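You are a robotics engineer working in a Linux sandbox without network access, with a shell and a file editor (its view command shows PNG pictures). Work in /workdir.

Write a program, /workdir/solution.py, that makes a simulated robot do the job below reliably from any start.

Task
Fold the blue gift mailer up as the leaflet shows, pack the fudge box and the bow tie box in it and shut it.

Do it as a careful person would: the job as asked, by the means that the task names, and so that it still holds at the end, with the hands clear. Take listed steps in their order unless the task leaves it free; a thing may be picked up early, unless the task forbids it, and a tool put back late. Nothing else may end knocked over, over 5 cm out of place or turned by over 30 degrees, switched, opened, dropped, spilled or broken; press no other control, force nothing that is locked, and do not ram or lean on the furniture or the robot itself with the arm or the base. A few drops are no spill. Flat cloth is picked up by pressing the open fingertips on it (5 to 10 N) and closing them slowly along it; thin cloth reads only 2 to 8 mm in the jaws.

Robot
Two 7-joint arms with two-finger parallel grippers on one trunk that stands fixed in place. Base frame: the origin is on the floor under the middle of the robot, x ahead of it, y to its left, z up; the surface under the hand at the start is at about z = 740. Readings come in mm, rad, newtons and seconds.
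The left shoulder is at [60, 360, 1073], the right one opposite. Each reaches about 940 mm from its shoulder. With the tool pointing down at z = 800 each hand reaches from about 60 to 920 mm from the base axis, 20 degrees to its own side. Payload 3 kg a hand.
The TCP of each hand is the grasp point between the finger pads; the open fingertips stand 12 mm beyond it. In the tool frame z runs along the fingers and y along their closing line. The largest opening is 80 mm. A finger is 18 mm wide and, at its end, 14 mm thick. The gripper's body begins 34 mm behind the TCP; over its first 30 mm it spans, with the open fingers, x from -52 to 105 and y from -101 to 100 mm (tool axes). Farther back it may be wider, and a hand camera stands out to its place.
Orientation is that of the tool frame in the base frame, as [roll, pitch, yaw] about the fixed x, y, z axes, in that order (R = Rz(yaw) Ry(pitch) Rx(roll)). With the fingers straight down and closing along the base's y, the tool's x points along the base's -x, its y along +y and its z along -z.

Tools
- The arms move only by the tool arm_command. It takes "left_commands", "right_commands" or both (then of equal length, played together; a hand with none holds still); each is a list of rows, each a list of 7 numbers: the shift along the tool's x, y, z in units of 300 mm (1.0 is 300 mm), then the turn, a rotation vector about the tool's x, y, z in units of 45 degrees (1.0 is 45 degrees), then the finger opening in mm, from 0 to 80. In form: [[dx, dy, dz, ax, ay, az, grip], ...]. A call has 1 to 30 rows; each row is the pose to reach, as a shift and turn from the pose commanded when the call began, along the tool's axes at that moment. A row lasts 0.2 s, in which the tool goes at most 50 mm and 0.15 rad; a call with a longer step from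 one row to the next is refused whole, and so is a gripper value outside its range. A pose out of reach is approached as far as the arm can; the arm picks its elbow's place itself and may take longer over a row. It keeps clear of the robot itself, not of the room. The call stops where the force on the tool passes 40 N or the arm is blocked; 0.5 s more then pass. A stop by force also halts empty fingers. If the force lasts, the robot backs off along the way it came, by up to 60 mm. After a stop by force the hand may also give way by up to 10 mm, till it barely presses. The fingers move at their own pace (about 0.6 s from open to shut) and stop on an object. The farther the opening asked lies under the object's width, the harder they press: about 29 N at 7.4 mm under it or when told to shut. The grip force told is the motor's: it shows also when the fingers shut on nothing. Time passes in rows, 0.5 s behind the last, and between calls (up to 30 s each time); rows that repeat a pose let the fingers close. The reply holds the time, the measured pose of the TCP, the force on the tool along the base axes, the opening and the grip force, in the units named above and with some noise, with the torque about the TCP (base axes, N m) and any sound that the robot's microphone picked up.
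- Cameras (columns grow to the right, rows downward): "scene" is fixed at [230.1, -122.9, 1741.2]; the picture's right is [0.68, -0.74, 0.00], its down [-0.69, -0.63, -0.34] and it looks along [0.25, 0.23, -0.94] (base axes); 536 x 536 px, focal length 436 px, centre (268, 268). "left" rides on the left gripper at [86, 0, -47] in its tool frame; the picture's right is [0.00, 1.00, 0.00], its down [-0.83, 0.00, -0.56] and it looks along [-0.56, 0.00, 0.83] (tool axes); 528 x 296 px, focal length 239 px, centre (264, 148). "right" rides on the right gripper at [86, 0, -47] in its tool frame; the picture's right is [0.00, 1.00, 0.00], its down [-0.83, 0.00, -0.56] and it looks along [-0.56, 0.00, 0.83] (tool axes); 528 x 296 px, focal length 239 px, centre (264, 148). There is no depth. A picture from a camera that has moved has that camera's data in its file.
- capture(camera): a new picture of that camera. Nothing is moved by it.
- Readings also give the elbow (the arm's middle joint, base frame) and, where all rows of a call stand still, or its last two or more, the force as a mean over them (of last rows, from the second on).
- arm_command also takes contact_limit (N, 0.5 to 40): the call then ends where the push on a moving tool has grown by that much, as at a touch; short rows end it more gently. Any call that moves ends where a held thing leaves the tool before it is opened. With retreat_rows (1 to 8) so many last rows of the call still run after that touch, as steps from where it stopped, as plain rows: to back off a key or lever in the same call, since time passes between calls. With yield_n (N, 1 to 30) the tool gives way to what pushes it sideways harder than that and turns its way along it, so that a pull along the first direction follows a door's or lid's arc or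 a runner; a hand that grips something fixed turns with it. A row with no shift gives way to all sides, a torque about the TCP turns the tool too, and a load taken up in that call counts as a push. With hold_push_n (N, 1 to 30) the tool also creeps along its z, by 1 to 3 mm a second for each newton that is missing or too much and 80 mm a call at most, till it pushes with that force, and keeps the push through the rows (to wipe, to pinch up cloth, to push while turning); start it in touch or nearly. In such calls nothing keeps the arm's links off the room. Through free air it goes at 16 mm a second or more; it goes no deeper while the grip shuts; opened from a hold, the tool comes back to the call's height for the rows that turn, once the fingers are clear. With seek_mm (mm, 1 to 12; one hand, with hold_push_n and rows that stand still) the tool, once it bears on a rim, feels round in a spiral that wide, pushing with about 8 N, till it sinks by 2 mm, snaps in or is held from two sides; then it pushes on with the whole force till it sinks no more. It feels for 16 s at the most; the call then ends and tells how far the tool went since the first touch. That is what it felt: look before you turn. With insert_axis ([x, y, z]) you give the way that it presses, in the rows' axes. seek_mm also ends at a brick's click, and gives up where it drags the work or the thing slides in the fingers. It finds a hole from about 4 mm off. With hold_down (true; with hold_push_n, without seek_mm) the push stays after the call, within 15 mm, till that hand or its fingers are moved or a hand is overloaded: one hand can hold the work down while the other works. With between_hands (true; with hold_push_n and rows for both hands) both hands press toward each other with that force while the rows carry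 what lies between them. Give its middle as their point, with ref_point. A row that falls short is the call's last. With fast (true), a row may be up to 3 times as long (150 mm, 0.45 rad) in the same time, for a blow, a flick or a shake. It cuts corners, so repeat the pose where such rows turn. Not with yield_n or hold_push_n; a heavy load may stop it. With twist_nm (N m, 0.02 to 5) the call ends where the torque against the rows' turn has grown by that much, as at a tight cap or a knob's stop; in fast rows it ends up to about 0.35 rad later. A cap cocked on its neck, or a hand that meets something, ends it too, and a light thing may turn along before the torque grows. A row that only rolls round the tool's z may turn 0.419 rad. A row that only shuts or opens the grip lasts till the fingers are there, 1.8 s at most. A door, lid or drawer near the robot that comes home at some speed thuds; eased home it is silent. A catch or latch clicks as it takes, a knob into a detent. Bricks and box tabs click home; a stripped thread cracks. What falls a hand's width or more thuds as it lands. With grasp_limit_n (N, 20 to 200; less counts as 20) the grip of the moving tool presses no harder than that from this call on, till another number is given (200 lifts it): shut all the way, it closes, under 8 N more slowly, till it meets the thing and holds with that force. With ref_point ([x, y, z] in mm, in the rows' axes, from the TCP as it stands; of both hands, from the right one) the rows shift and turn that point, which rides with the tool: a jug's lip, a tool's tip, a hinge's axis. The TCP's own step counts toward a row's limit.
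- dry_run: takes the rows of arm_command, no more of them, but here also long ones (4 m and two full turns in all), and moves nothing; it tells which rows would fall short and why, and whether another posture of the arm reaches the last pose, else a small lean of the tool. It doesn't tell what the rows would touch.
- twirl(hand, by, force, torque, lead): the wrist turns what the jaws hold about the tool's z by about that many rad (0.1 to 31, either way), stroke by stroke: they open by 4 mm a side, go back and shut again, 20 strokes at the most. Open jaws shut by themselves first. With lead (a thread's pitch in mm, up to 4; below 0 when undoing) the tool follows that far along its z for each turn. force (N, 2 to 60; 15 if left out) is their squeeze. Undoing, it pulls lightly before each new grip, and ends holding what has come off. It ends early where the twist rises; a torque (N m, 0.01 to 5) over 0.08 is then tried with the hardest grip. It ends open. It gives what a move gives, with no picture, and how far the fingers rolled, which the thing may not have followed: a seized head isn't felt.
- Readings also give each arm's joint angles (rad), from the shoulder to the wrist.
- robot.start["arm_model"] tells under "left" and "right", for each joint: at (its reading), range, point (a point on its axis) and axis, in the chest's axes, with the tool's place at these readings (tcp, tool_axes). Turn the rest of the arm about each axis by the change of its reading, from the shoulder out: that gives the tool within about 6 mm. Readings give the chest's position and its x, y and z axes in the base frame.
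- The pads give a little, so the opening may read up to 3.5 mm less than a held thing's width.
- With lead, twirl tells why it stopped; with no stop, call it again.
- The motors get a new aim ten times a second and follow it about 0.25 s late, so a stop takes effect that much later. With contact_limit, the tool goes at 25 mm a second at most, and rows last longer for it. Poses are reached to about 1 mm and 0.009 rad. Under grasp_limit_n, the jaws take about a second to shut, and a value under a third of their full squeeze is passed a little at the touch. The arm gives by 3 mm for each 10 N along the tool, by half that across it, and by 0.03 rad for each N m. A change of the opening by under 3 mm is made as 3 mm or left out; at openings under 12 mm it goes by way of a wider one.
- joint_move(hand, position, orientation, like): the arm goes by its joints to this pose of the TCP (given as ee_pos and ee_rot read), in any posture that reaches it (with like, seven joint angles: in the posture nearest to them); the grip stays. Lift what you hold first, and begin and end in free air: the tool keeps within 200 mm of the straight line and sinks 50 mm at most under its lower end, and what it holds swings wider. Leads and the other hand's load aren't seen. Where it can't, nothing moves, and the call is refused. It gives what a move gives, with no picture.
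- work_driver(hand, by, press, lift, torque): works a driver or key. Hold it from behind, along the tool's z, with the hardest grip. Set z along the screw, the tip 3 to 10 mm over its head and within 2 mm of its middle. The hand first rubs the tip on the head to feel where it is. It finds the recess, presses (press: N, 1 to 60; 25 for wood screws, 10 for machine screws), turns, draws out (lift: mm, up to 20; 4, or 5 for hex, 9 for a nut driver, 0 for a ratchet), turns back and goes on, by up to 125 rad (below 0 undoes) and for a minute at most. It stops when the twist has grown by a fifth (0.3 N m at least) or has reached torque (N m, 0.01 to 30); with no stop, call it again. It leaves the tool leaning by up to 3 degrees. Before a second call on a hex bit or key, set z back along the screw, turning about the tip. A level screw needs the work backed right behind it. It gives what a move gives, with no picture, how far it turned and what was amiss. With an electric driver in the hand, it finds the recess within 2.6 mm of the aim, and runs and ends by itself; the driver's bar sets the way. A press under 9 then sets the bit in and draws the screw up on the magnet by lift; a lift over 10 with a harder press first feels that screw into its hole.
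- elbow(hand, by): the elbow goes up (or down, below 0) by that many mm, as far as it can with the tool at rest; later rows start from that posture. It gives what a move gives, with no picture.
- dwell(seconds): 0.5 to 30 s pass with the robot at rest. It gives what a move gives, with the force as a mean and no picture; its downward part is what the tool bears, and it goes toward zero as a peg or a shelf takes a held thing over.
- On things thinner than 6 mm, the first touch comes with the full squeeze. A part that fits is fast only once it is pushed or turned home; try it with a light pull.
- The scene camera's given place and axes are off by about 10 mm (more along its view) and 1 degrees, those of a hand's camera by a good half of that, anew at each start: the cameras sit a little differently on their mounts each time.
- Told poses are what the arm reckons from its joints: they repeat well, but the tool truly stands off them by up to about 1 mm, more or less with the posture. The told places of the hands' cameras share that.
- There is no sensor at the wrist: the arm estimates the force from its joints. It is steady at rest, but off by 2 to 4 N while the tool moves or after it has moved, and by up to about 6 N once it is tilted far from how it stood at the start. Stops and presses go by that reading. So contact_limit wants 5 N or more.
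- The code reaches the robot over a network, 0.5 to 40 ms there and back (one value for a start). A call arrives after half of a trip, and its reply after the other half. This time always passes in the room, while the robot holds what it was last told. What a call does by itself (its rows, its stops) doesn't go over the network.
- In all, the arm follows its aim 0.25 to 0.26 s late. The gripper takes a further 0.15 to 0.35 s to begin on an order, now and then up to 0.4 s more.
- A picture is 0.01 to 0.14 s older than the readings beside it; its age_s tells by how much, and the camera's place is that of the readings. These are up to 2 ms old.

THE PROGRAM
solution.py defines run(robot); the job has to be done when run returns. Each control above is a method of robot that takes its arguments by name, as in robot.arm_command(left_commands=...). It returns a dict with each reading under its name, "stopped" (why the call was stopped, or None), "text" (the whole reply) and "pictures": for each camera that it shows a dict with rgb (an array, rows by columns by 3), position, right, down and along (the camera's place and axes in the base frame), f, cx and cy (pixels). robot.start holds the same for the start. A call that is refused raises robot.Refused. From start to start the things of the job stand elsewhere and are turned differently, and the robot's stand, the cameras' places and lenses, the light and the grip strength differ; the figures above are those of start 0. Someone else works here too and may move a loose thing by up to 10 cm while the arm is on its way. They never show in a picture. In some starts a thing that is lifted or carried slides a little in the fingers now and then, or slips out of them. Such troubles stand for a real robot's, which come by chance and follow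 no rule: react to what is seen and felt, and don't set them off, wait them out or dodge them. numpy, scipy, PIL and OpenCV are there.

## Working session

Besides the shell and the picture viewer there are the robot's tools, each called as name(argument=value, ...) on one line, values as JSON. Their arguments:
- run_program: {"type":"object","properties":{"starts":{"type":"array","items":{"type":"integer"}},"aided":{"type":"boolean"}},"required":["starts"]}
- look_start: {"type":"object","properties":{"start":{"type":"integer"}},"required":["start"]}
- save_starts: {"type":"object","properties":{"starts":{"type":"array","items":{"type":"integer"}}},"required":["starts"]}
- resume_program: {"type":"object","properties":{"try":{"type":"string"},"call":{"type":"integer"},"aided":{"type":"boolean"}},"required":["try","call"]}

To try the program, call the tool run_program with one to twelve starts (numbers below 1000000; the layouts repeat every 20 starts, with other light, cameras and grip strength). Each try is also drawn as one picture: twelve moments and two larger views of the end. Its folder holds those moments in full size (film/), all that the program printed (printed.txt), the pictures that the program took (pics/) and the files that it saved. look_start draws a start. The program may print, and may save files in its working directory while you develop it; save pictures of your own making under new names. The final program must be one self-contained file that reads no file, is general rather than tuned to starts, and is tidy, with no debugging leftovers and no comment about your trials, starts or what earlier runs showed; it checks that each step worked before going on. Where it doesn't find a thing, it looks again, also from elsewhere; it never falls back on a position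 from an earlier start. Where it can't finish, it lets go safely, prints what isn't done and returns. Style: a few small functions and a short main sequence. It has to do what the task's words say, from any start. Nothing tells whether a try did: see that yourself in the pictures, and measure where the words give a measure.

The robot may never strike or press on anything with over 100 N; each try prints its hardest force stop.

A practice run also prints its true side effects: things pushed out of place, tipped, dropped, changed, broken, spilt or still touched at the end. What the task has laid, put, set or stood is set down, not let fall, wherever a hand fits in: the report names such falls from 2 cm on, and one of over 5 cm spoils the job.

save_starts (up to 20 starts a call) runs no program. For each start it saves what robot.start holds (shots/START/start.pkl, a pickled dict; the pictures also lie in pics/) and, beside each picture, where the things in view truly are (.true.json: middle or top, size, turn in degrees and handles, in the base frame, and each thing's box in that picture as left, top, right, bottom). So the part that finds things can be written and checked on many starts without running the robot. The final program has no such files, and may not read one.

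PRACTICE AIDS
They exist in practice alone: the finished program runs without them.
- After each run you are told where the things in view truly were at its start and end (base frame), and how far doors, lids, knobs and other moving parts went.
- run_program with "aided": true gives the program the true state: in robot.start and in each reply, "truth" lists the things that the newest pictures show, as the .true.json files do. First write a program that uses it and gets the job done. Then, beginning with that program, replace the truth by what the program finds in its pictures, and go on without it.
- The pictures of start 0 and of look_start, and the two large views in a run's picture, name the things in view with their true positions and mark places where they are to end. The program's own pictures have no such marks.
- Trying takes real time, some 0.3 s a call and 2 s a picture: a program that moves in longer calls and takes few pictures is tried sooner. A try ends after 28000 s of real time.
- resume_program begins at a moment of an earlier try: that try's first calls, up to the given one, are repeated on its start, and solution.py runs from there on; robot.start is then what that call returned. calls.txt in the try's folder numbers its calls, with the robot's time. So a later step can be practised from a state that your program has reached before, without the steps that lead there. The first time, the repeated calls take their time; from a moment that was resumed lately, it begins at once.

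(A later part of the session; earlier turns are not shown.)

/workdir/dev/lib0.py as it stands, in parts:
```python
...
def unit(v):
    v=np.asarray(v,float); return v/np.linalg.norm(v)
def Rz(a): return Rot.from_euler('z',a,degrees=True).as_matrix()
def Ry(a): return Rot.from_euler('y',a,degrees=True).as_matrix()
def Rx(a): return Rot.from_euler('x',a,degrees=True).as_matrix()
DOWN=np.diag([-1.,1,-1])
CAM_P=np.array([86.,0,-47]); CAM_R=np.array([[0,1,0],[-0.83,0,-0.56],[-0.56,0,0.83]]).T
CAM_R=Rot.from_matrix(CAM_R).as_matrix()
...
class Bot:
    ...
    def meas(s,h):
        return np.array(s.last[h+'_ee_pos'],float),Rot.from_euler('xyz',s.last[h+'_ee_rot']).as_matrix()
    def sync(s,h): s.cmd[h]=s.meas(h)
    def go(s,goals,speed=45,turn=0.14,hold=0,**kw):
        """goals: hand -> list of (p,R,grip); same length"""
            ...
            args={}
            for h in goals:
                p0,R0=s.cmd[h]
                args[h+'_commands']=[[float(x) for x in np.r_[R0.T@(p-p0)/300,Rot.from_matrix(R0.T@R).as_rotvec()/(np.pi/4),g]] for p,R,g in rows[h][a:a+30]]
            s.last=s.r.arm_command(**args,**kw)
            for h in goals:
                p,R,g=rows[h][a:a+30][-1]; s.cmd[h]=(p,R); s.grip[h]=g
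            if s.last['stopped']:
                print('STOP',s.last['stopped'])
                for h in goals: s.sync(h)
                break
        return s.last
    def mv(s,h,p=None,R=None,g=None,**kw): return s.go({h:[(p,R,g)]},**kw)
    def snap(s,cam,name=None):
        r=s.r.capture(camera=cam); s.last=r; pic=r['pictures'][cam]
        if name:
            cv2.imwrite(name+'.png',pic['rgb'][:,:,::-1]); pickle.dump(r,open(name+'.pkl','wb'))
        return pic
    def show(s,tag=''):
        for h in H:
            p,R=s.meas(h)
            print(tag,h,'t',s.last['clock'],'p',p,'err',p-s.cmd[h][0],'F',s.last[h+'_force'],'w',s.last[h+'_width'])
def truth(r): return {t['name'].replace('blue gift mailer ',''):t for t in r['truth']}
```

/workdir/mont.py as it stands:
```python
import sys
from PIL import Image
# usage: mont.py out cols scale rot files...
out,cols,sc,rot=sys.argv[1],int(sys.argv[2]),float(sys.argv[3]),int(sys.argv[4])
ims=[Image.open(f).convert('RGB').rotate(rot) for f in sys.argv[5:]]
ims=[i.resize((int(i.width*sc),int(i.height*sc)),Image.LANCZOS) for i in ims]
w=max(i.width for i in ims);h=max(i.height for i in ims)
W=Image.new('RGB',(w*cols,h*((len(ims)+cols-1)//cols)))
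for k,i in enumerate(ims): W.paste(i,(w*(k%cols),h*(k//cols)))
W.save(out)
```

View /workdir/pics/a.png

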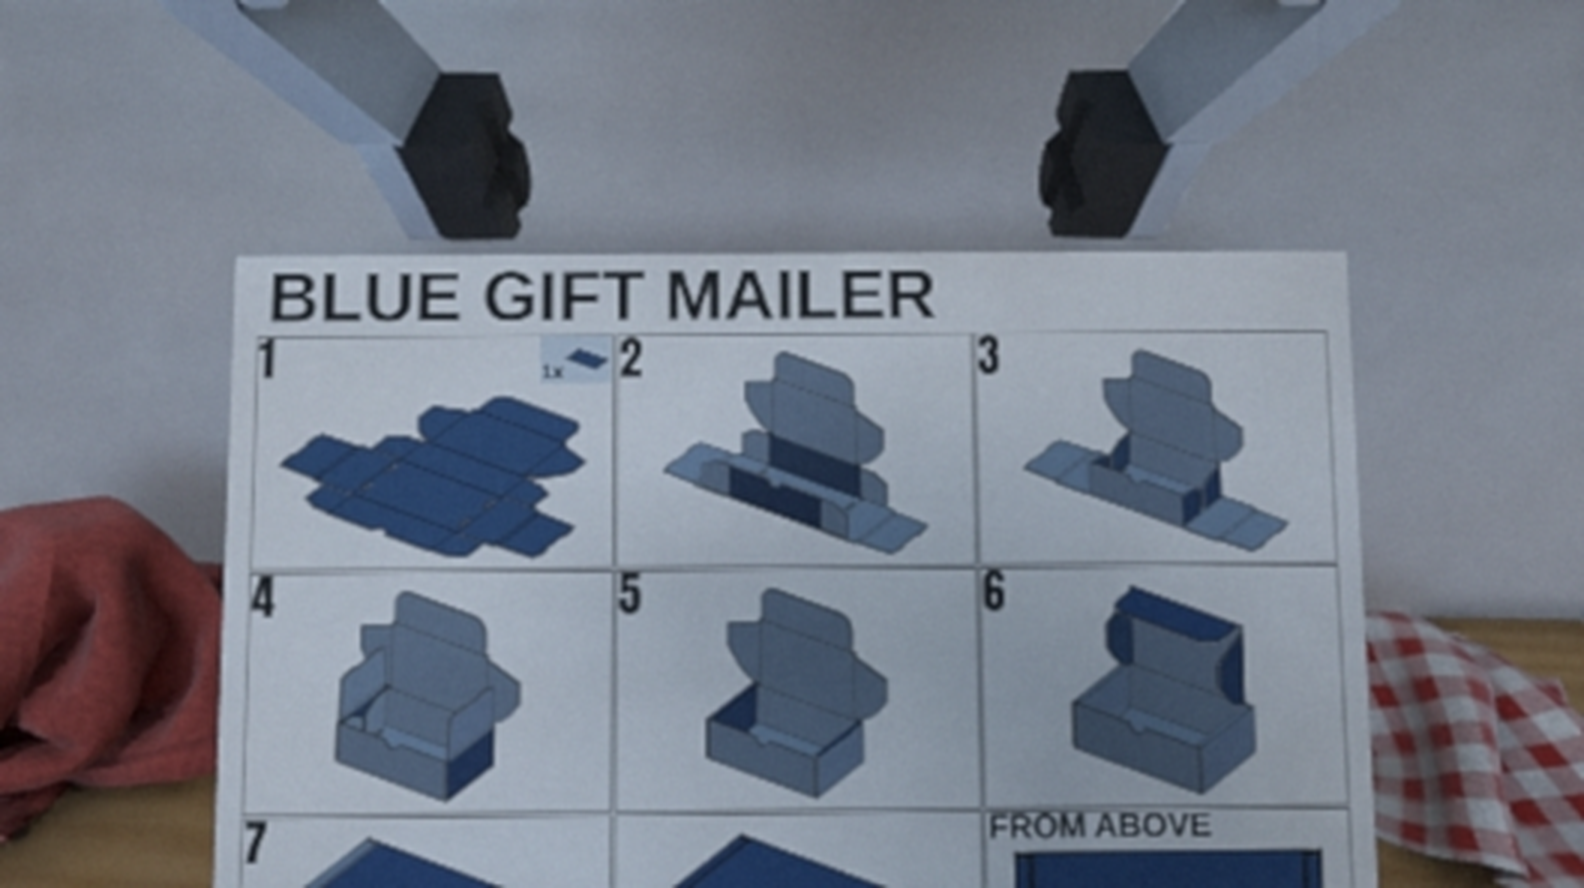

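View /workdir/pics/b.png

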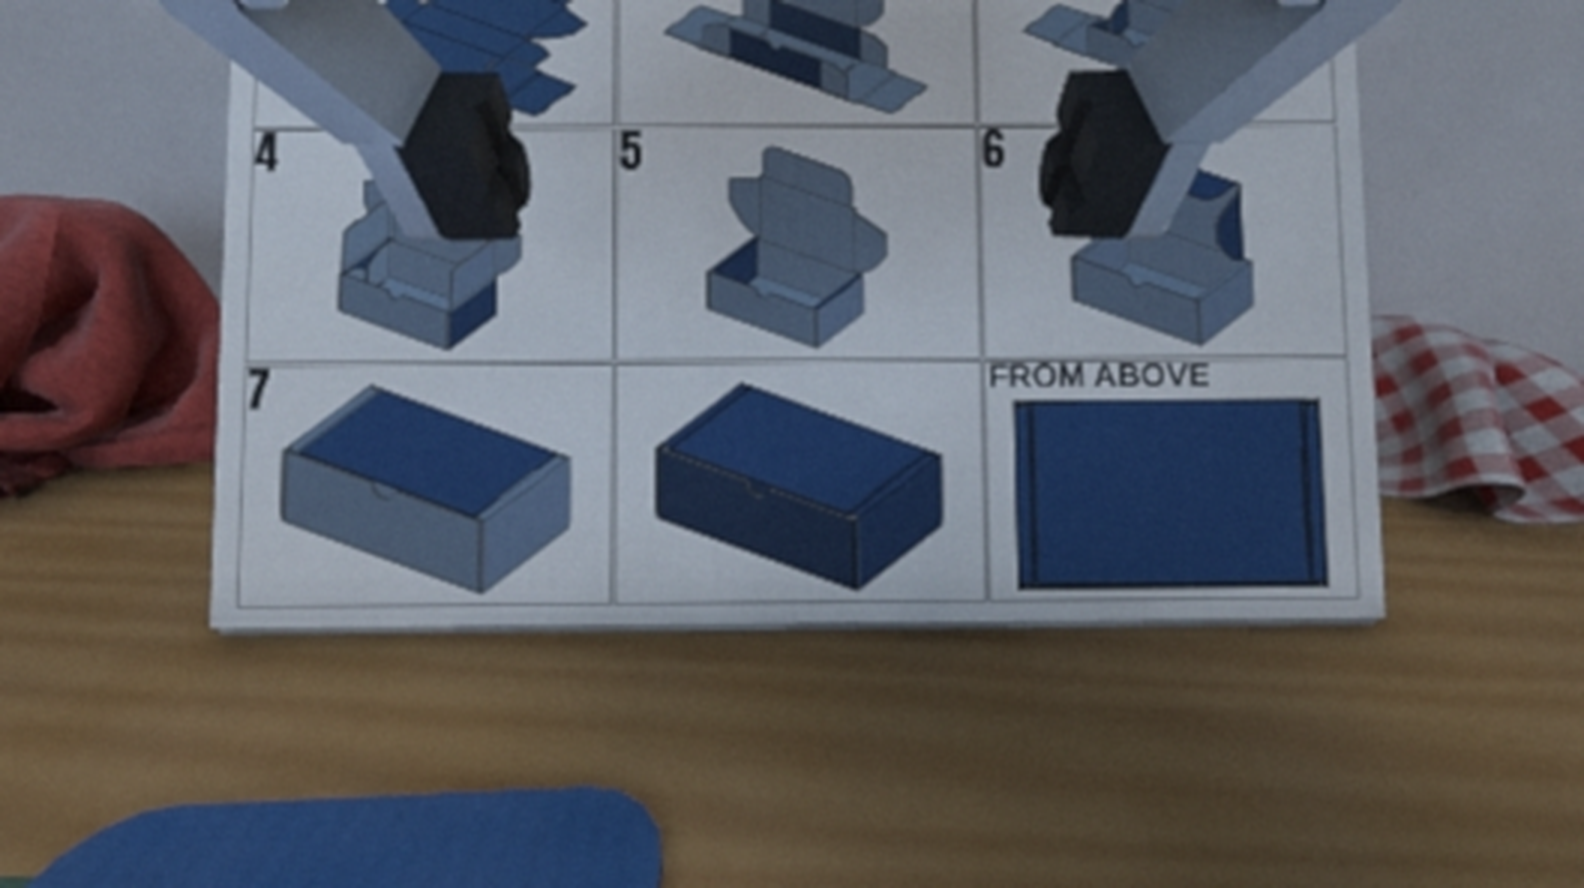

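View /workdir/pics/c.png

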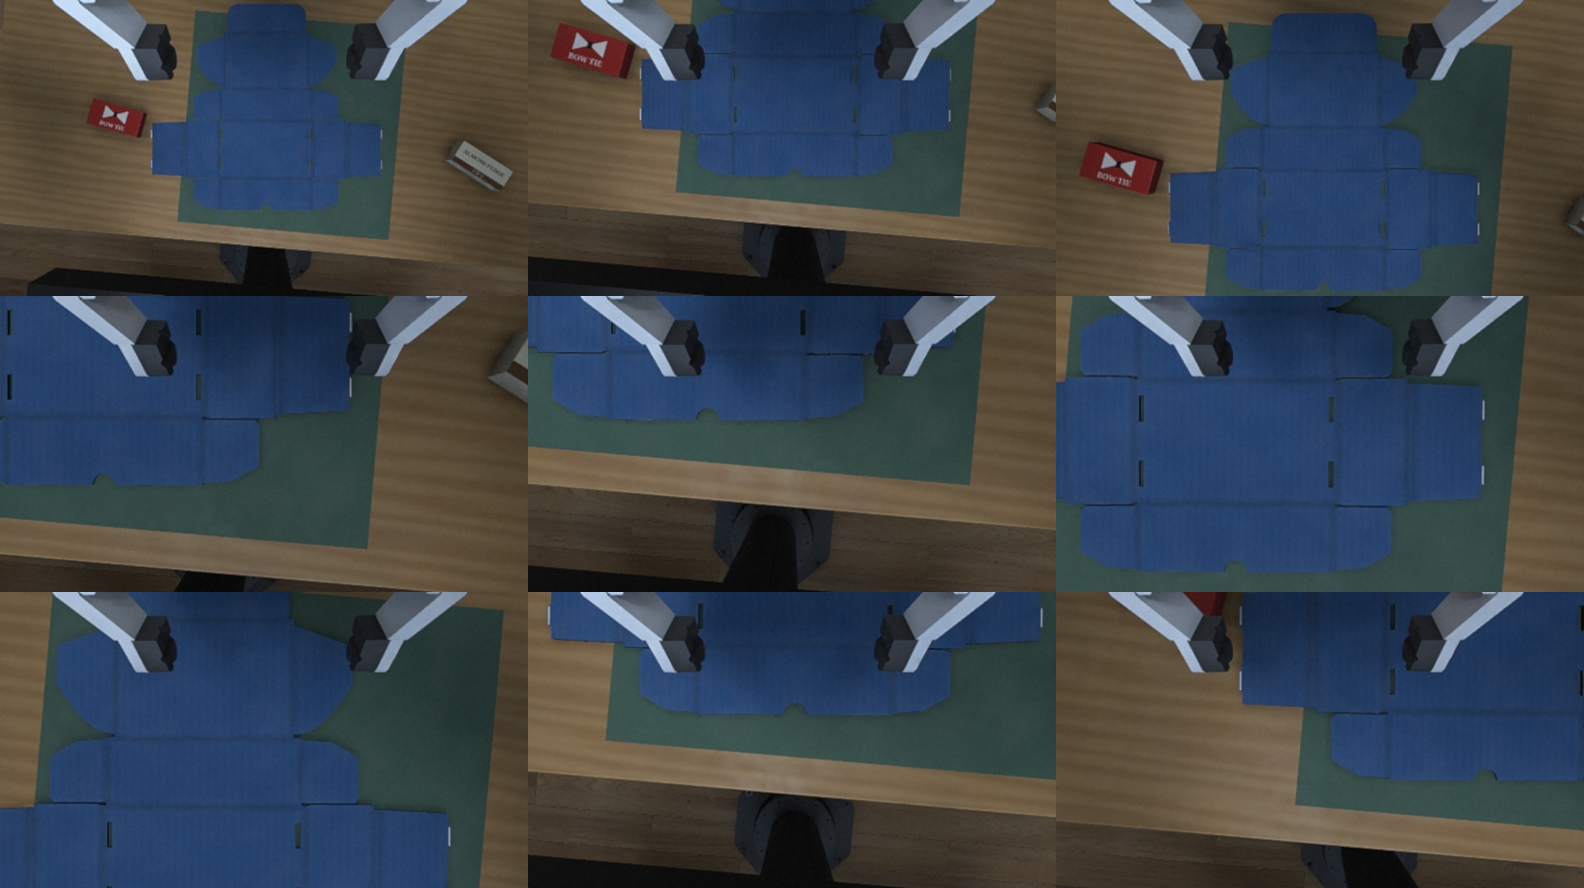

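```bash
cd /workdir; cat > rect.py <<'E'
import numpy as np,cv2,pickle,sys
def proj(pic,P):
    d=P-np.array(pic['position']); z=d@np.array(pic['along'])
    return pic['cx']+pic['f']*(d@np.array(pic['right']))/z, pic['cy']+pic['f']*(d@np.array(pic['down']))/z
def rect(pic,c,yaw,z,xr=(-140,310),yr=(-250,250),s=3):
    a=np.radians(yaw); X,Y=np.meshgrid(np.arange(xr[1],xr[0],-1/s),np.arange(yr[1],yr[0],-1/s),indexing='ij')
    P=np.stack([c[0]+X*np.cos(a)-Y*np.sin(a),c[1]+X*np.sin(a)+Y*np.cos(a),0*X+z],-1)
    u,v=proj(pic,P)
    return cv2.remap(pic['rgb'],(u-.5).astype('f4'),(v-.5).astype('f4'),cv2.INTER_CUBIC)
if __name__=='__main__':
    a=pickle.load(open('runs/002_start10/top5.pkl','rb'))['pictures']['right']
    b=pickle.load(open('runs/002_start10/top2.pkl','rb'))['pictures']['right']
    A=rect(a,(468,47),5,742.5);B=rect(b,(468,47),5,742.5)
    im=B.copy(); im[(310-60)*3:]=A[(310-60)*3:]
    im=np.clip(im*1.7,0,255).astype('u1')
    for x in range(-140,311,20):
        cv2.line(im,(0,(310-x)*3),(15,(310-x)*3),(255,255,0)); cv2.putText(im,str(x),(15,(310-x)*3+4),0,.4,(255,255,0))
    for y in range(-240,241,20):
        cv2.putText(im,str(y),((250-y)*3-10,12),0,.4,(255,255,0))
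        for x in range(-140,311,20): cv2.circle(im,((250-y)*3,(310-x)*3),1,(255,255,0),-1)
    cv2.imwrite('pics/a.png',im[:,:,::-1])
E
python3 rect.py
```

```text
(no output)
```

View /workdir/pics/a.png

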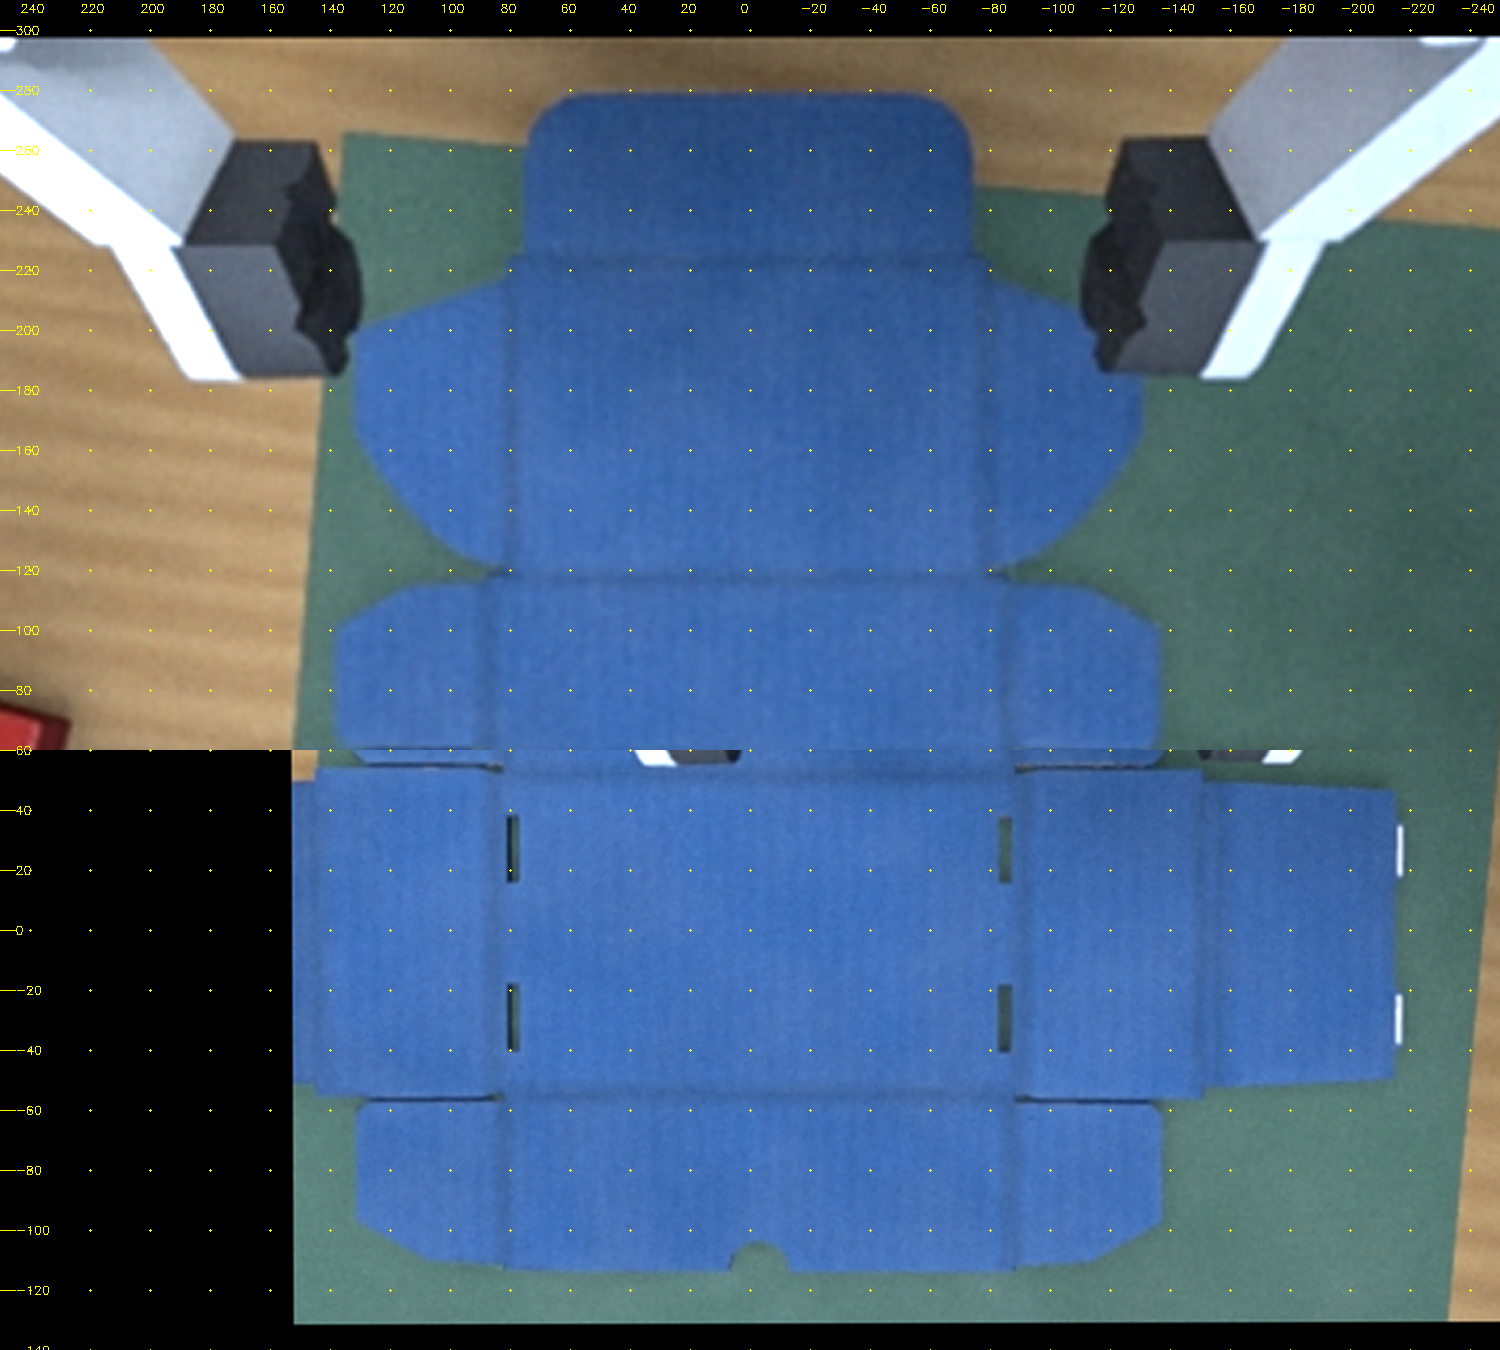

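```bash
cd /workdir
cat > dev/x2.py <<'E'
def look(cam,target,up):
    a=unit(np.array(target,float)-cam); r=unit(np.cross(up,a)); d=np.cross(a,r)
    Rt=np.c_[r,d,a]@CAM_R.T
    return np.array(cam)-Rt@CAM_P,Rt
def run(robot):
    b=Bot(robot)
    b.go({'left':[([450,330,1000],DOWN,80)],'right':[([500,-100,950],DOWN,80)]})
    p,R=look(np.array([500,200,985.]),[500,-100,985],[0,0,1])
    R=Rx(-90)@Rz(0)@DOWN
    p,R=look(np.array([500,200,960.]),[500,-100,960],[0,0,-1])
    print(p,R)
    p2,R2=look(np.array([500,200,960.]),[500,-100,960],[0,0,1]); print(p2,R2)
    b.mv('left',p2,R2); b.show(); b.sync('left')
    b.snap('left','h0')
    b.mv('right',None,Rz(90)@DOWN); b.snap('left','h1')
    b.mv('right',[500,60,950],Rz(90)@DOWN,0); b.snap('left','h2')
    b.mv('right',[500,-100,950],Rz(90)@DOWN,0);
    b.mv('right',[500,-100,950],Rz(-90)@DOWN,0); b.snap('left','h3')
    b.mv('right',[500,20,950],Rz(-90)@DOWN,30); b.snap('left','h4')
    b.mv('right',[500,-100,950],Rz(-90)@DOWN,0);
    b.mv('right',[500,-100,950],Rz(0)@DOWN,0);
    b.mv('right',[500,-20,950],Rz(0)@DOWN,0); b.snap('left','h5'); b.show()
E
cat dev/lib0.py dev/x2.py > solution.py
```

```text
(no output)
```

run_program(starts=[12], aided=true)

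```text
start 12: the program crashed; ended at 24 s after 16 calls; force stops 0; side effects: none; picture: runs/003_start12/film.png
truly, at the start (base frame, mm): blue gift mailer middle [453.0, 1.0, 741.0], turned -92.0 degrees; fudge box middle [481.0, -343.0, 749.0], turned 102.0 degrees; blue gift mailer inside top [457.0, 1.0, 743.0], turned -92.0 degrees; bow tie box middle [493.0, 328.0, 749.0], turned 135.0 degrees; blue gift mailer left inner wall middle [459.0, 195.0, 741.0], turned to 0.0 degrees (shut 90.0, open 0.0); blue gift mailer left back ear middle [543.0, 114.0, 741.0], turned to 0.0 degrees (shut 90.0, open 0.0); blue gift mailer left wall top middle [458.0, 161.0, 741.0], turned to 0.0 degrees (shut 90.0, open 0.0); blue gift mailer left outer wall middle [457.0, 126.0, 741.0], turned to -0.0 degrees (shut 90.0, open 0.0); blue gift mailer right inner wall middle [448.0, -193.0, 741.0], turned to 0.0 degrees (shut 90.0, open 0.0); blue gift mailer left lid wing middle [631.0, 101.0, 741.0], turned to 0.0 degrees (shut 90.0, open 0.0); blue gift mailer right lid wing middle [625.0, -109.0, 741.0], turned to 0.0 degrees (shut 90.0, open 0.0); blue gift mailer right back ear middle [537.0, -116.0, 741.0], turned to 0.0 degrees (shut 90.0, open 0.0); blue gift mailer right wall top middle [449.0, -159.0, 741.0], turned to 0.0 degrees (shut 90.0, open 0.0); blue gift mailer right outer wall middle [450.0, -124.0, 741.0], turned to -0.0 degrees (shut 90.0, open 0.0); blue gift mailer left front ear middle [370.0, 118.0, 741.0], turned to -0.0 degrees (shut 90.0, open 0.0); blue gift mailer back wall middle [541.0, -1.0, 741.0], turned to -0.0 degrees (shut 90.0, open 0.0)
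truly, at the end (base frame, mm): blue gift mailer middle [453.0, 1.0, 741.0], turned -92.0 degrees; fudge box middle [481.0, -343.0, 749.0], turned 102.0 degrees; blue gift mailer inside top [457.0, 1.0, 743.0], turned -92.0 degrees; bow tie box middle [493.0, 328.0, 749.0], turned 135.0 degrees; blue gift mailer back wall middle [541.0, -1.0, 741.0], turned to -0.0 degrees (shut 90.0, open 0.0); blue gift mailer right back ear middle [537.0, -116.0, 741.0], turned to 0.0 degrees (shut 90.0, open 0.0); blue gift mailer right outer wall middle [450.0, -124.0, 741.0], turned to -0.0 degrees (shut 90.0, open 0.0); blue gift mailer lid middle [628.0, -4.0, 741.0], turned to -0.0 degrees (shut 90.0, open 0.0); blue gift mailer front wall middle [366.0, 4.0, 741.0], turned to 0.0 degrees (shut 90.0, open 0.0); blue gift mailer left back ear middle [543.0, 114.0, 741.0], turned to 0.0 degrees (shut 90.0, open 0.0); blue gift mailer right wall top middle [449.0, -159.0, 741.0], turned to 0.0 degrees (shut 90.0, open 0.0); blue gift mailer left outer wall middle [457.0, 126.0, 741.0], turned to -0.0 degrees (shut 90.0, open 0.0); blue gift mailer right lid wing middle [625.0, -109.0, 741.0], turned to 0.0 degrees (shut 90.0, open 0.0); blue gift mailer right front ear middle [363.0, -111.0, 741.0], turned to -0.0 degrees (shut 90.0, open 0.0); blue gift mailer left wall top middle [458.0, 161.0, 741.0], turned to 0.0 degrees (shut 90.0, open 0.0); blue gift mailer left lid wing middle [631.0, 101.0, 741.0], turned to 0.0 degrees (shut 90.0, open 0.0)
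truly, parts that move: blue gift mailer left inner wall turns from 90 (shut) to 0 (open) degrees: 0 at the start, 0 to 0 on the way, 0 at the end; blue gift mailer left back ear turns from 90 (shut) to 0 (open) degrees: 0 at the start, 0 to 0 on the way, 0 at the end; blue gift mailer left wall top turns from 90 (shut) to 0 (open) degrees: 0 at the start, 0 to 0 on the way, 0 at the end; blue gift mailer left outer wall turns from 90 (shut) to 0 (open) degrees: -0 at the start, -0 to -0 on the way, -0 at the end; blue gift mailer right inner wall turns from 90 (shut) to 0 (open) degrees: 0 at the start, 0 to 0 on the way, 0 at the end; blue gift mailer left lid wing turns from 90 (shut) to 0 (open) degrees: 0 at the start, 0 to 0 on the way, 0 at the end; blue gift mailer right lid wing turns from 90 (shut) to 0 (open) degrees: 0 at the start, 0 to 0 on the way, 0 at the end; blue gift mailer right back ear turns from 90 (shut) to 0 (open) degrees: 0 at the start, 0 to 0 on the way, 0 at the end
[500.  112.9 915. ] [[ 0.  -1.   0. ]
 [ 0.6  0.  -0.8]
 [ 0.8  0.   0.6]]
[ 500.   112.9 1005. ] [[ 0.   1.   0. ]
 [ 0.6  0.  -0.8]
 [-0.8  0.  -0.6]]
 left t 4.9 p [ 500.4  113.2 1005.3] err [0.4 0.3 0.3] F [1.8, -0.9, -1.3] w 80.0
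 right t 4.9 p [500.1 -99.7 950.1] err [0.1 0.3 0.1] F [0.1, 1.2, -1.8] w 80.0
Traceback (most recent call last):
  File "solution.py", line 86, in run
    b.mv('right',[500,-20,950],Rz(0)@DOWN,0); b.snap('left','h5'); b.show()
                                                                   ~~~~~~^^
  File "solution.py", line 62, in show
    p,R=s.meas(h)
        ~~~~~~^^^
  File "solution.py", line 18, in meas
    return np.array(s.last[h+'_ee_pos'],float),Rot.from_euler('xyz',s.last[h+'_ee_rot']).as_matrix()
                    ~~~~~~^^^^^^^^^^^^^
KeyError: 'left_ee_pos'
```

```bash
cd /workdir/runs/003_start12; python3 ../../mont.py ../../pics/a.png 3 1 180 h?.png; python3 -c "
import pickle; r=pickle.load(open('h5.pkl','rb')); print(r.keys()); print(r['text'][:300])"
```

```text
dict_keys(['stopped', 'text', 'taken', 'truth', 'pictures'])
taken
```

View /workdir/pics/a.png

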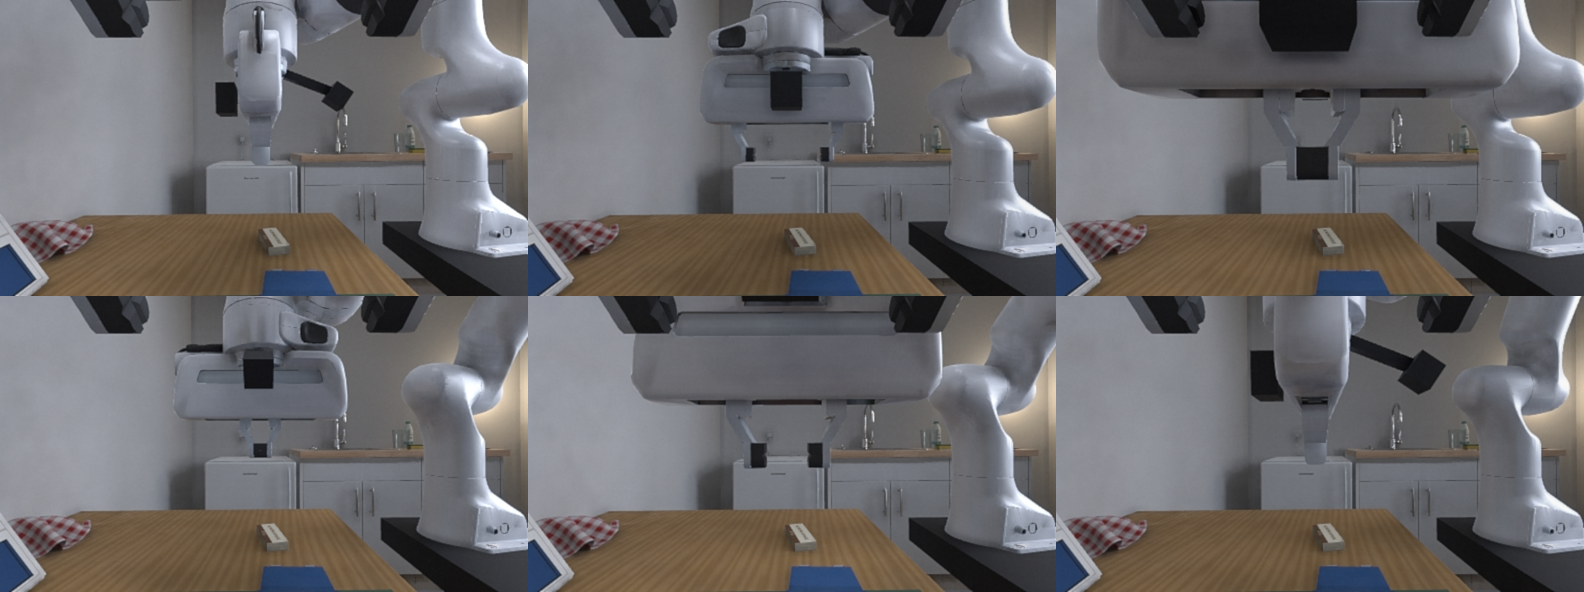

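```bash
cd /workdir; cat > hs.py <<'E'
import numpy as np,cv2,pickle
from rect import proj
out=[]
for n,y,x0 in (('h2',60+9,500),('h5',-20,500),('h1',-100+9,500)):
    pic=pickle.load(open(f'runs/003_start12/{n}.pkl','rb'))['pictures']['left']
    s=4
    Z,X=np.meshgrid(np.arange(140,-30,-1/s),np.arange(120,-120,-1/s),indexing='ij')
    u,v=proj(pic,np.stack([x0+X,0*X+y,950+Z],-1))
    im=cv2.remap(pic['rgb'],(u-.5).astype('f4'),(v-.5).astype('f4'),cv2.INTER_CUBIC)
    im=np.clip(im*1.5,0,255).astype('u1')
    for z in range(-20,141,10):
        cv2.putText(im,str(z),(0,(140-z)*s+4),0,.4,(255,255,0))
        for x in range(-110,111,10): cv2.circle(im,((120-x)*s,(140-z)*s),1,(255,255,0) if x else (255,0,0),-1)
    for x in range(-100,101,20): cv2.putText(im,str(x),((120-x)*s-10,12),0,.4,(255,255,0))
    out.append(im)
cv2.imwrite('pics/a.png',np.hstack(out[:2])[:,:,::-1])
E
python3 hs.py
```

```text
(no output)
```

View /workdir/pics/a.png

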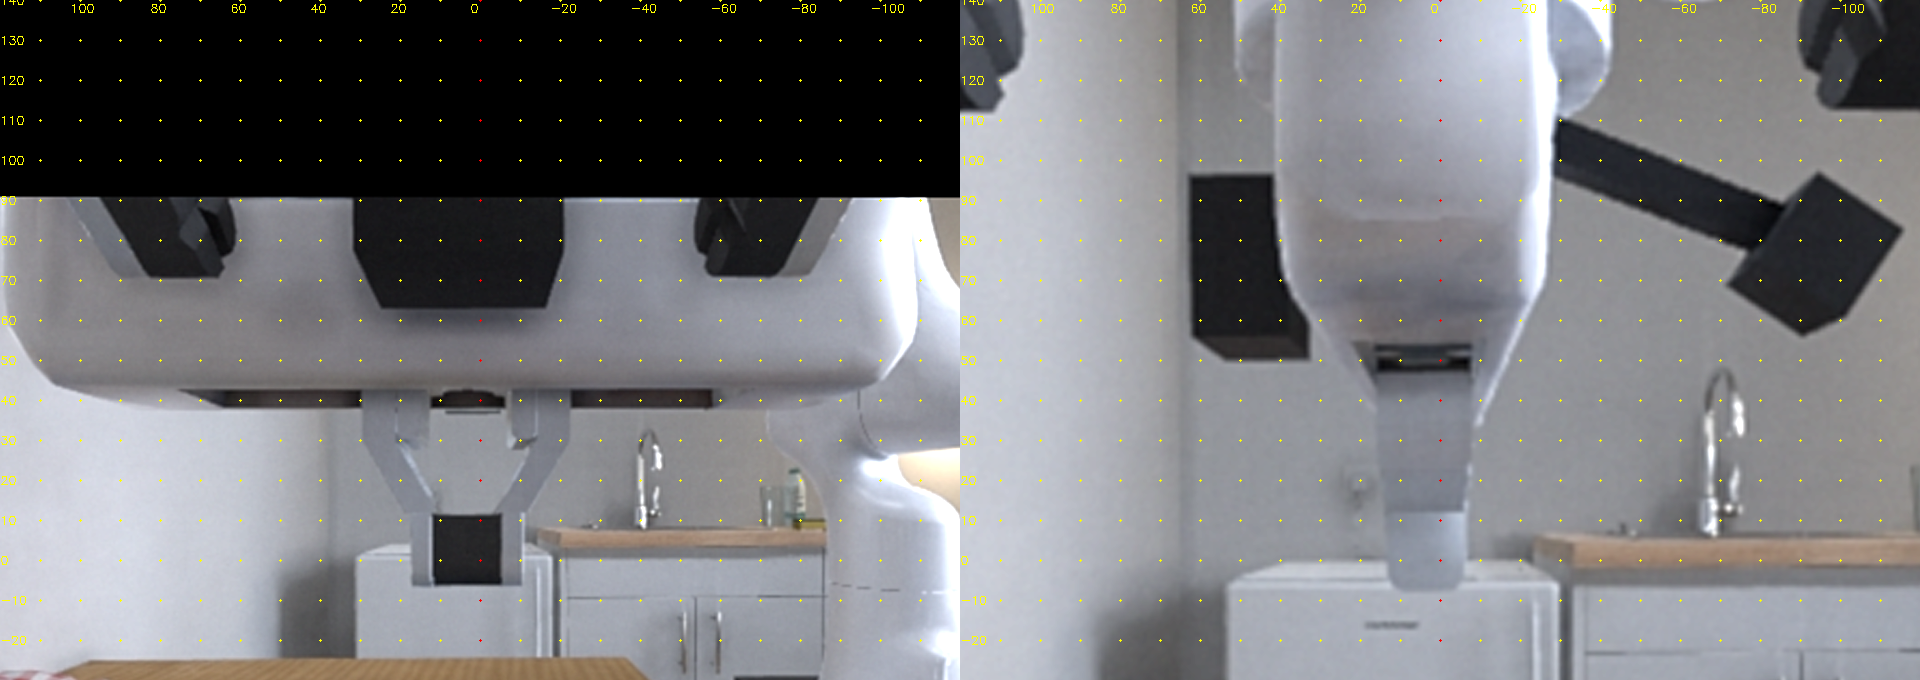

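```bash
cd /workdir
python3 - <<'E'
s=open('dev/lib0.py').read()
s=s.replace("r=s.r.capture(camera=cam); s.last=r; pic","r=s.r.capture(camera=cam); s.shot=r; pic")
s=s.replace("print('STOP',s.last['stopped'])","print('STOP',s.last['stopped'][:150])")
s+='''
TIP=12.
class Fr:
    def __init__(s,c,yaw): s.c=np.array([c[0],c[1],740.]); s.M=Rz(yaw)
    def pose(s,tip,R,g=None,off=(0,0,0)):
        """tool pose with the tool point (off from the tip centre) at tip, both in the mailer frame"""
        Rw=s.M@R; return s.c+s.M@np.array(tip,float)-Rw@(np.array([0,0,TIP])+off),Rw,g
    def loc(s,b,h):
        p,R=b.meas(h); return s.M.T@(p+R[:,2]*TIP-s.c)
def angs(b,tag,cams=('scene',),names=None):
    T={}
    for c in cams:
        b.snap(c); T.update(truth(b.shot))
    m=T.get('blue gift mailer')
    short=lambda n:''.join(w[0] for w in n.split())
    print(tag,m and (m['centre'],m['yaw'],m['tilt']),' '.join(f"{short(n)}={t['now']:.0f}" for n,t in sorted(T.items()) if 'now' in t and abs(t['now'])>0.5))
    return T
'''
open('dev/lib0.py','w').write(s)
E
cat > dev/x3.py <<'E'
def run(robot):
    b=Bot(robot); m=truth(robot.start)['blue gift mailer']; F=Fr(m['centre'],m['yaw']+90)
    RL=Rx(-10)@Ry(12)@Rz(-175)@DOWN
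    b.go({'left':[F.pose([42,68,150],RL,0)],'right':[F.pose([-135,-50,150],DOWN,0)]})
    b.go({'left':[F.pose([42,68,20],RL,0)],'right':[F.pose([-135,-50,15],DOWN,0)]}); b.show()
    r=b.go({'right':[F.pose([-135,-50,-8],DOWN,0)]},speed=2,contact_limit=6); print(r['text'][:330]); print(F.loc(b,'right'))
    z0=F.loc(b,'right')[2]
    for dz in (0,1,1,1):
        p,R=b.cmd['right']; b.mv('right',p+[0,0,dz],hold=2); print(F.loc(b,'right'),b.last['right_force'])
    r=b.go({'left':[F.pose([42,68,-5],RL,0)]},speed=2,contact_limit=10); print(F.loc(b,'left'),r['left_force'])
    p,R=b.cmd['left']; b.mv('left',p+[0,0,-3],hold=2); print(F.loc(b,'left'),b.last['left_force'])
E
cat dev/lib0.py dev/x3.py > solution.py
```

```text
(no output)
```

run_program(starts=[12], aided=true)

```text
start 12: the program ran to its end; ended at 17 s after 9 calls; force stops 0; side effects: post box is still touched; picture: runs/004_start12/film.png
truly, at the start (base frame, mm): blue gift mailer middle [453.0, 1.0, 741.0], turned -92.0 degrees; fudge box middle [481.0, -343.0, 749.0], turned 102.0 degrees; blue gift mailer inside top [457.0, 1.0, 743.0], turned -92.0 degrees; bow tie box middle [493.0, 328.0, 749.0], turned 135.0 degrees; blue gift mailer left inner wall middle [459.0, 195.0, 741.0], turned to 0.0 degrees (shut 90.0, open 0.0); blue gift mailer left back ear middle [543.0, 114.0, 741.0], turned to 0.0 degrees (shut 90.0, open 0.0); blue gift mailer left wall top middle [458.0, 161.0, 741.0], turned to 0.0 degrees (shut 90.0, open 0.0); blue gift mailer left outer wall middle [457.0, 126.0, 741.0], turned to -0.0 degrees (shut 90.0, open 0.0); blue gift mailer right inner wall middle [448.0, -193.0, 741.0], turned to 0.0 degrees (shut 90.0, open 0.0); blue gift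 mailer left lid wing middle [631.0, 101.0, 741.0], turned to 0.0 degrees (shut 90.0, open 0.0); blue gift mailer right lid wing middle [625.0, -109.0, 741.0], turned to 0.0 degrees (shut 90.0, open 0.0); blue gift mailer right back ear middle [537.0, -116.0, 741.0], turned to 0.0 degrees (shut 90.0, open 0.0); blue gift mailer right wall top middle [449.0, -159.0, 741.0], turned to 0.0 degrees (shut 90.0, open 0.0); blue gift mailer right outer wall middle [450.0, -124.0, 741.0], turned to -0.0 degrees (shut 90.0, open 0.0); blue gift mailer left front ear middle [370.0, 118.0, 741.0], turned to -0.0 degrees (shut 90.0, open 0.0); blue gift mailer back wall middle [541.0, -1.0, 741.0], turned to -0.0 degrees (shut 90.0, open 0.0)
truly, at the end (base frame, mm): blue gift mailer middle [453.0, 1.0, 742.0], turned -92.0 degrees; fudge box middle [481.0, -343.0, 749.0], turned 102.0 degrees; blue gift mailer inside top [457.0, 1.0, 743.0], turned -92.0 degrees; bow tie box middle [493.0, 328.0, 749.0], turned 135.0 degrees; blue gift mailer left back ear middle [543.0, 114.0, 742.0], turned to 0.0 degrees (shut 90.0, open 0.0); blue gift mailer front wall middle [366.0, 4.0, 742.0], turned to 0.0 degrees (shut 90.0, open 0.0); blue gift mailer left outer wall middle [457.0, 126.0, 742.0], turned to 0.0 degrees (shut 90.0, open 0.0); blue gift mailer right front ear middle [364.0, -111.0, 742.0], turned to 0.0 degrees (shut 90.0, open 0.0); blue gift mailer back wall middle [542.0, -1.0, 741.0], turned to 0.0 degrees (shut 90.0, open 0.0); blue gift mailer left wall top middle [458.0, 161.0, 742.0], turned to -0.0 degrees (shut 90.0, open 0.0); blue gift mailer left inner wall middle [459.0, 195.0, 742.0], turned to -0.0 degrees (shut 90.0, open 0.0); blue gift mailer left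 lid wing middle [631.0, 101.0, 742.0], turned to 0.0 degrees (shut 90.0, open 0.0); blue gift mailer left front ear middle [370.0, 118.0, 742.0], turned to 0.0 degrees (shut 90.0, open 0.0); blue gift mailer lid middle [628.0, -4.0, 741.0], turned to 0.0 degrees (shut 90.0, open 0.0); blue gift mailer right outer wall middle [450.0, -124.0, 742.0], turned to 0.0 degrees (shut 90.0, open 0.0); blue gift mailer right wall top middle [449.0, -159.0, 742.0], turned to -0.0 degrees (shut 90.0, open 0.0)
truly, parts that move: blue gift mailer left inner wall turns from 90 (shut) to 0 (open) degrees: 0 at the start, 0 to 0 on the way, -0 at the end; blue gift mailer left back ear turns from 90 (shut) to 0 (open) degrees: 0 at the start, 0 to 0 on the way, 0 at the end; blue gift mailer left wall top turns from 90 (shut) to 0 (open) degrees: 0 at the start, 0 to 0 on the way, -0 at the end; blue gift mailer left outer wall turns from 90 (shut) to 0 (open) degrees: -0 at the start, -0 to -0 on the way, 0 at the end; blue gift mailer right inner wall turns from 90 (shut) to 0 (open) degrees: 0 at the start, 0 to 0 on the way, 0 at the end; blue gift mailer left lid wing turns from 90 (shut) to 0 (open) degrees: 0 at the start, 0 to 0 on the way, 0 at the end; blue gift mailer right lid wing turns from 90 (shut) to 0 (open) degrees: 0 at the start, 0 to 0 on the way, 0 at the end; blue gift mailer right back ear turns from 90 (shut) to 0 (open) degrees: 0 at the start, 0 to 0 on the way, 0 at the end
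 left t 6.3 p [500.   68.7 772.8] err [ 0.1 -0.7  1.2] F [1.6, -1.1, 1.6] w 0.0
 right t 6.3 p [315.8 -44.8 767.1] err [-0.5 -0.5  0.1] F [0.0, 0.8, 0.0] w 0.0
STOP stopped in row 10 (right hand): the force on the tool changed by as much as was asked; the commanded pose now lies on the row's line, as far along as 
clock: 8.8
left_ee_pos: [500.1, 69.7, 771.5]
left_ee_rot: [2.981, 0.22, 0.014]
left_force: [1.0, 1.3, 0.3]
left_ft_torque: [-0.08, -0.16, 0.06]
left_width: 0.0
left_grasp_force: 28.2
left_joint angles: [0.305, 0.548, 0.227, 2.19, 0.257, 0.539, -2.831]
left_elbow: [277.0, 272.0, 1300.9]
right_ee_pos: [316.8, -44.2, 752.3]
right_e
[-134.5  -49.9    0.3]
[-134.5  -49.9    0.3] [-0.4, 0.8, 0.3]
[-134.4  -50.1    1.3] [-0.5, 0.9, -0.2]
[-134.4  -50.     2.3] [-0.6, 0.4, -0.4]
[-134.5  -50.     3.1] [-1.0, 0.8, -0.8]
STOP stopped in row 11 (left hand): the force on the tool changed by as much as was asked; the commanded pose now lies on the row's line, as far along as t
[42.8 68.1  6.6] [-0.7, 0.3, 1.3]
[42.7 68.3  5.3] [-1.8, 0.5, 7.4]
```

```bash
cd /workdir; cat > dev/x4.py <<'E'
def run(robot):
    b=Bot(robot); F=Fr([453,1],-2)
    print(robot.start['text'][-400:])
    r=b.go({'right':[F.pose([-135,-50,0.8],DOWN,0)]}); 
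    b.go({'right':[F.pose([-135,40,0.8],DOWN,0)]}); b.show()
    r=b.go({'right':[F.pose([-122,40,0.8],DOWN,0)]},speed=1,contact_limit=5); print(r['stopped'],F.loc(b,'right'),r['right_force'],r['left_force'])
    angs(b,'touch',('scene','right'))
    x0=F.loc(b,'right')[0]
    R=-56.6-x0-9
    arc=lambda a,dr:F.pose([-56.6-9-(R-dr)*np.cos(np.radians(a)),40,0.8+(R-dr)*np.sin(np.radians(a))],DOWN,0)
    r=b.go({'right':[arc(0,1)]},speed=1); print(F.loc(b,'right'),r['right_force'],r['left_force'])
    for a,dr in ((5,1.2),(12,1.5),(20,2),(30,3)):
        r=b.go({'right':[arc(a,dr)]},speed=1.5); print(F.loc(b,'right'),r['right_force'],r['left_force'])
        angs(b,f'a{a}',('scene','right'))
E
cat dev/lib0.py dev/x4.py > solution.py
```

```text
(no output)
```

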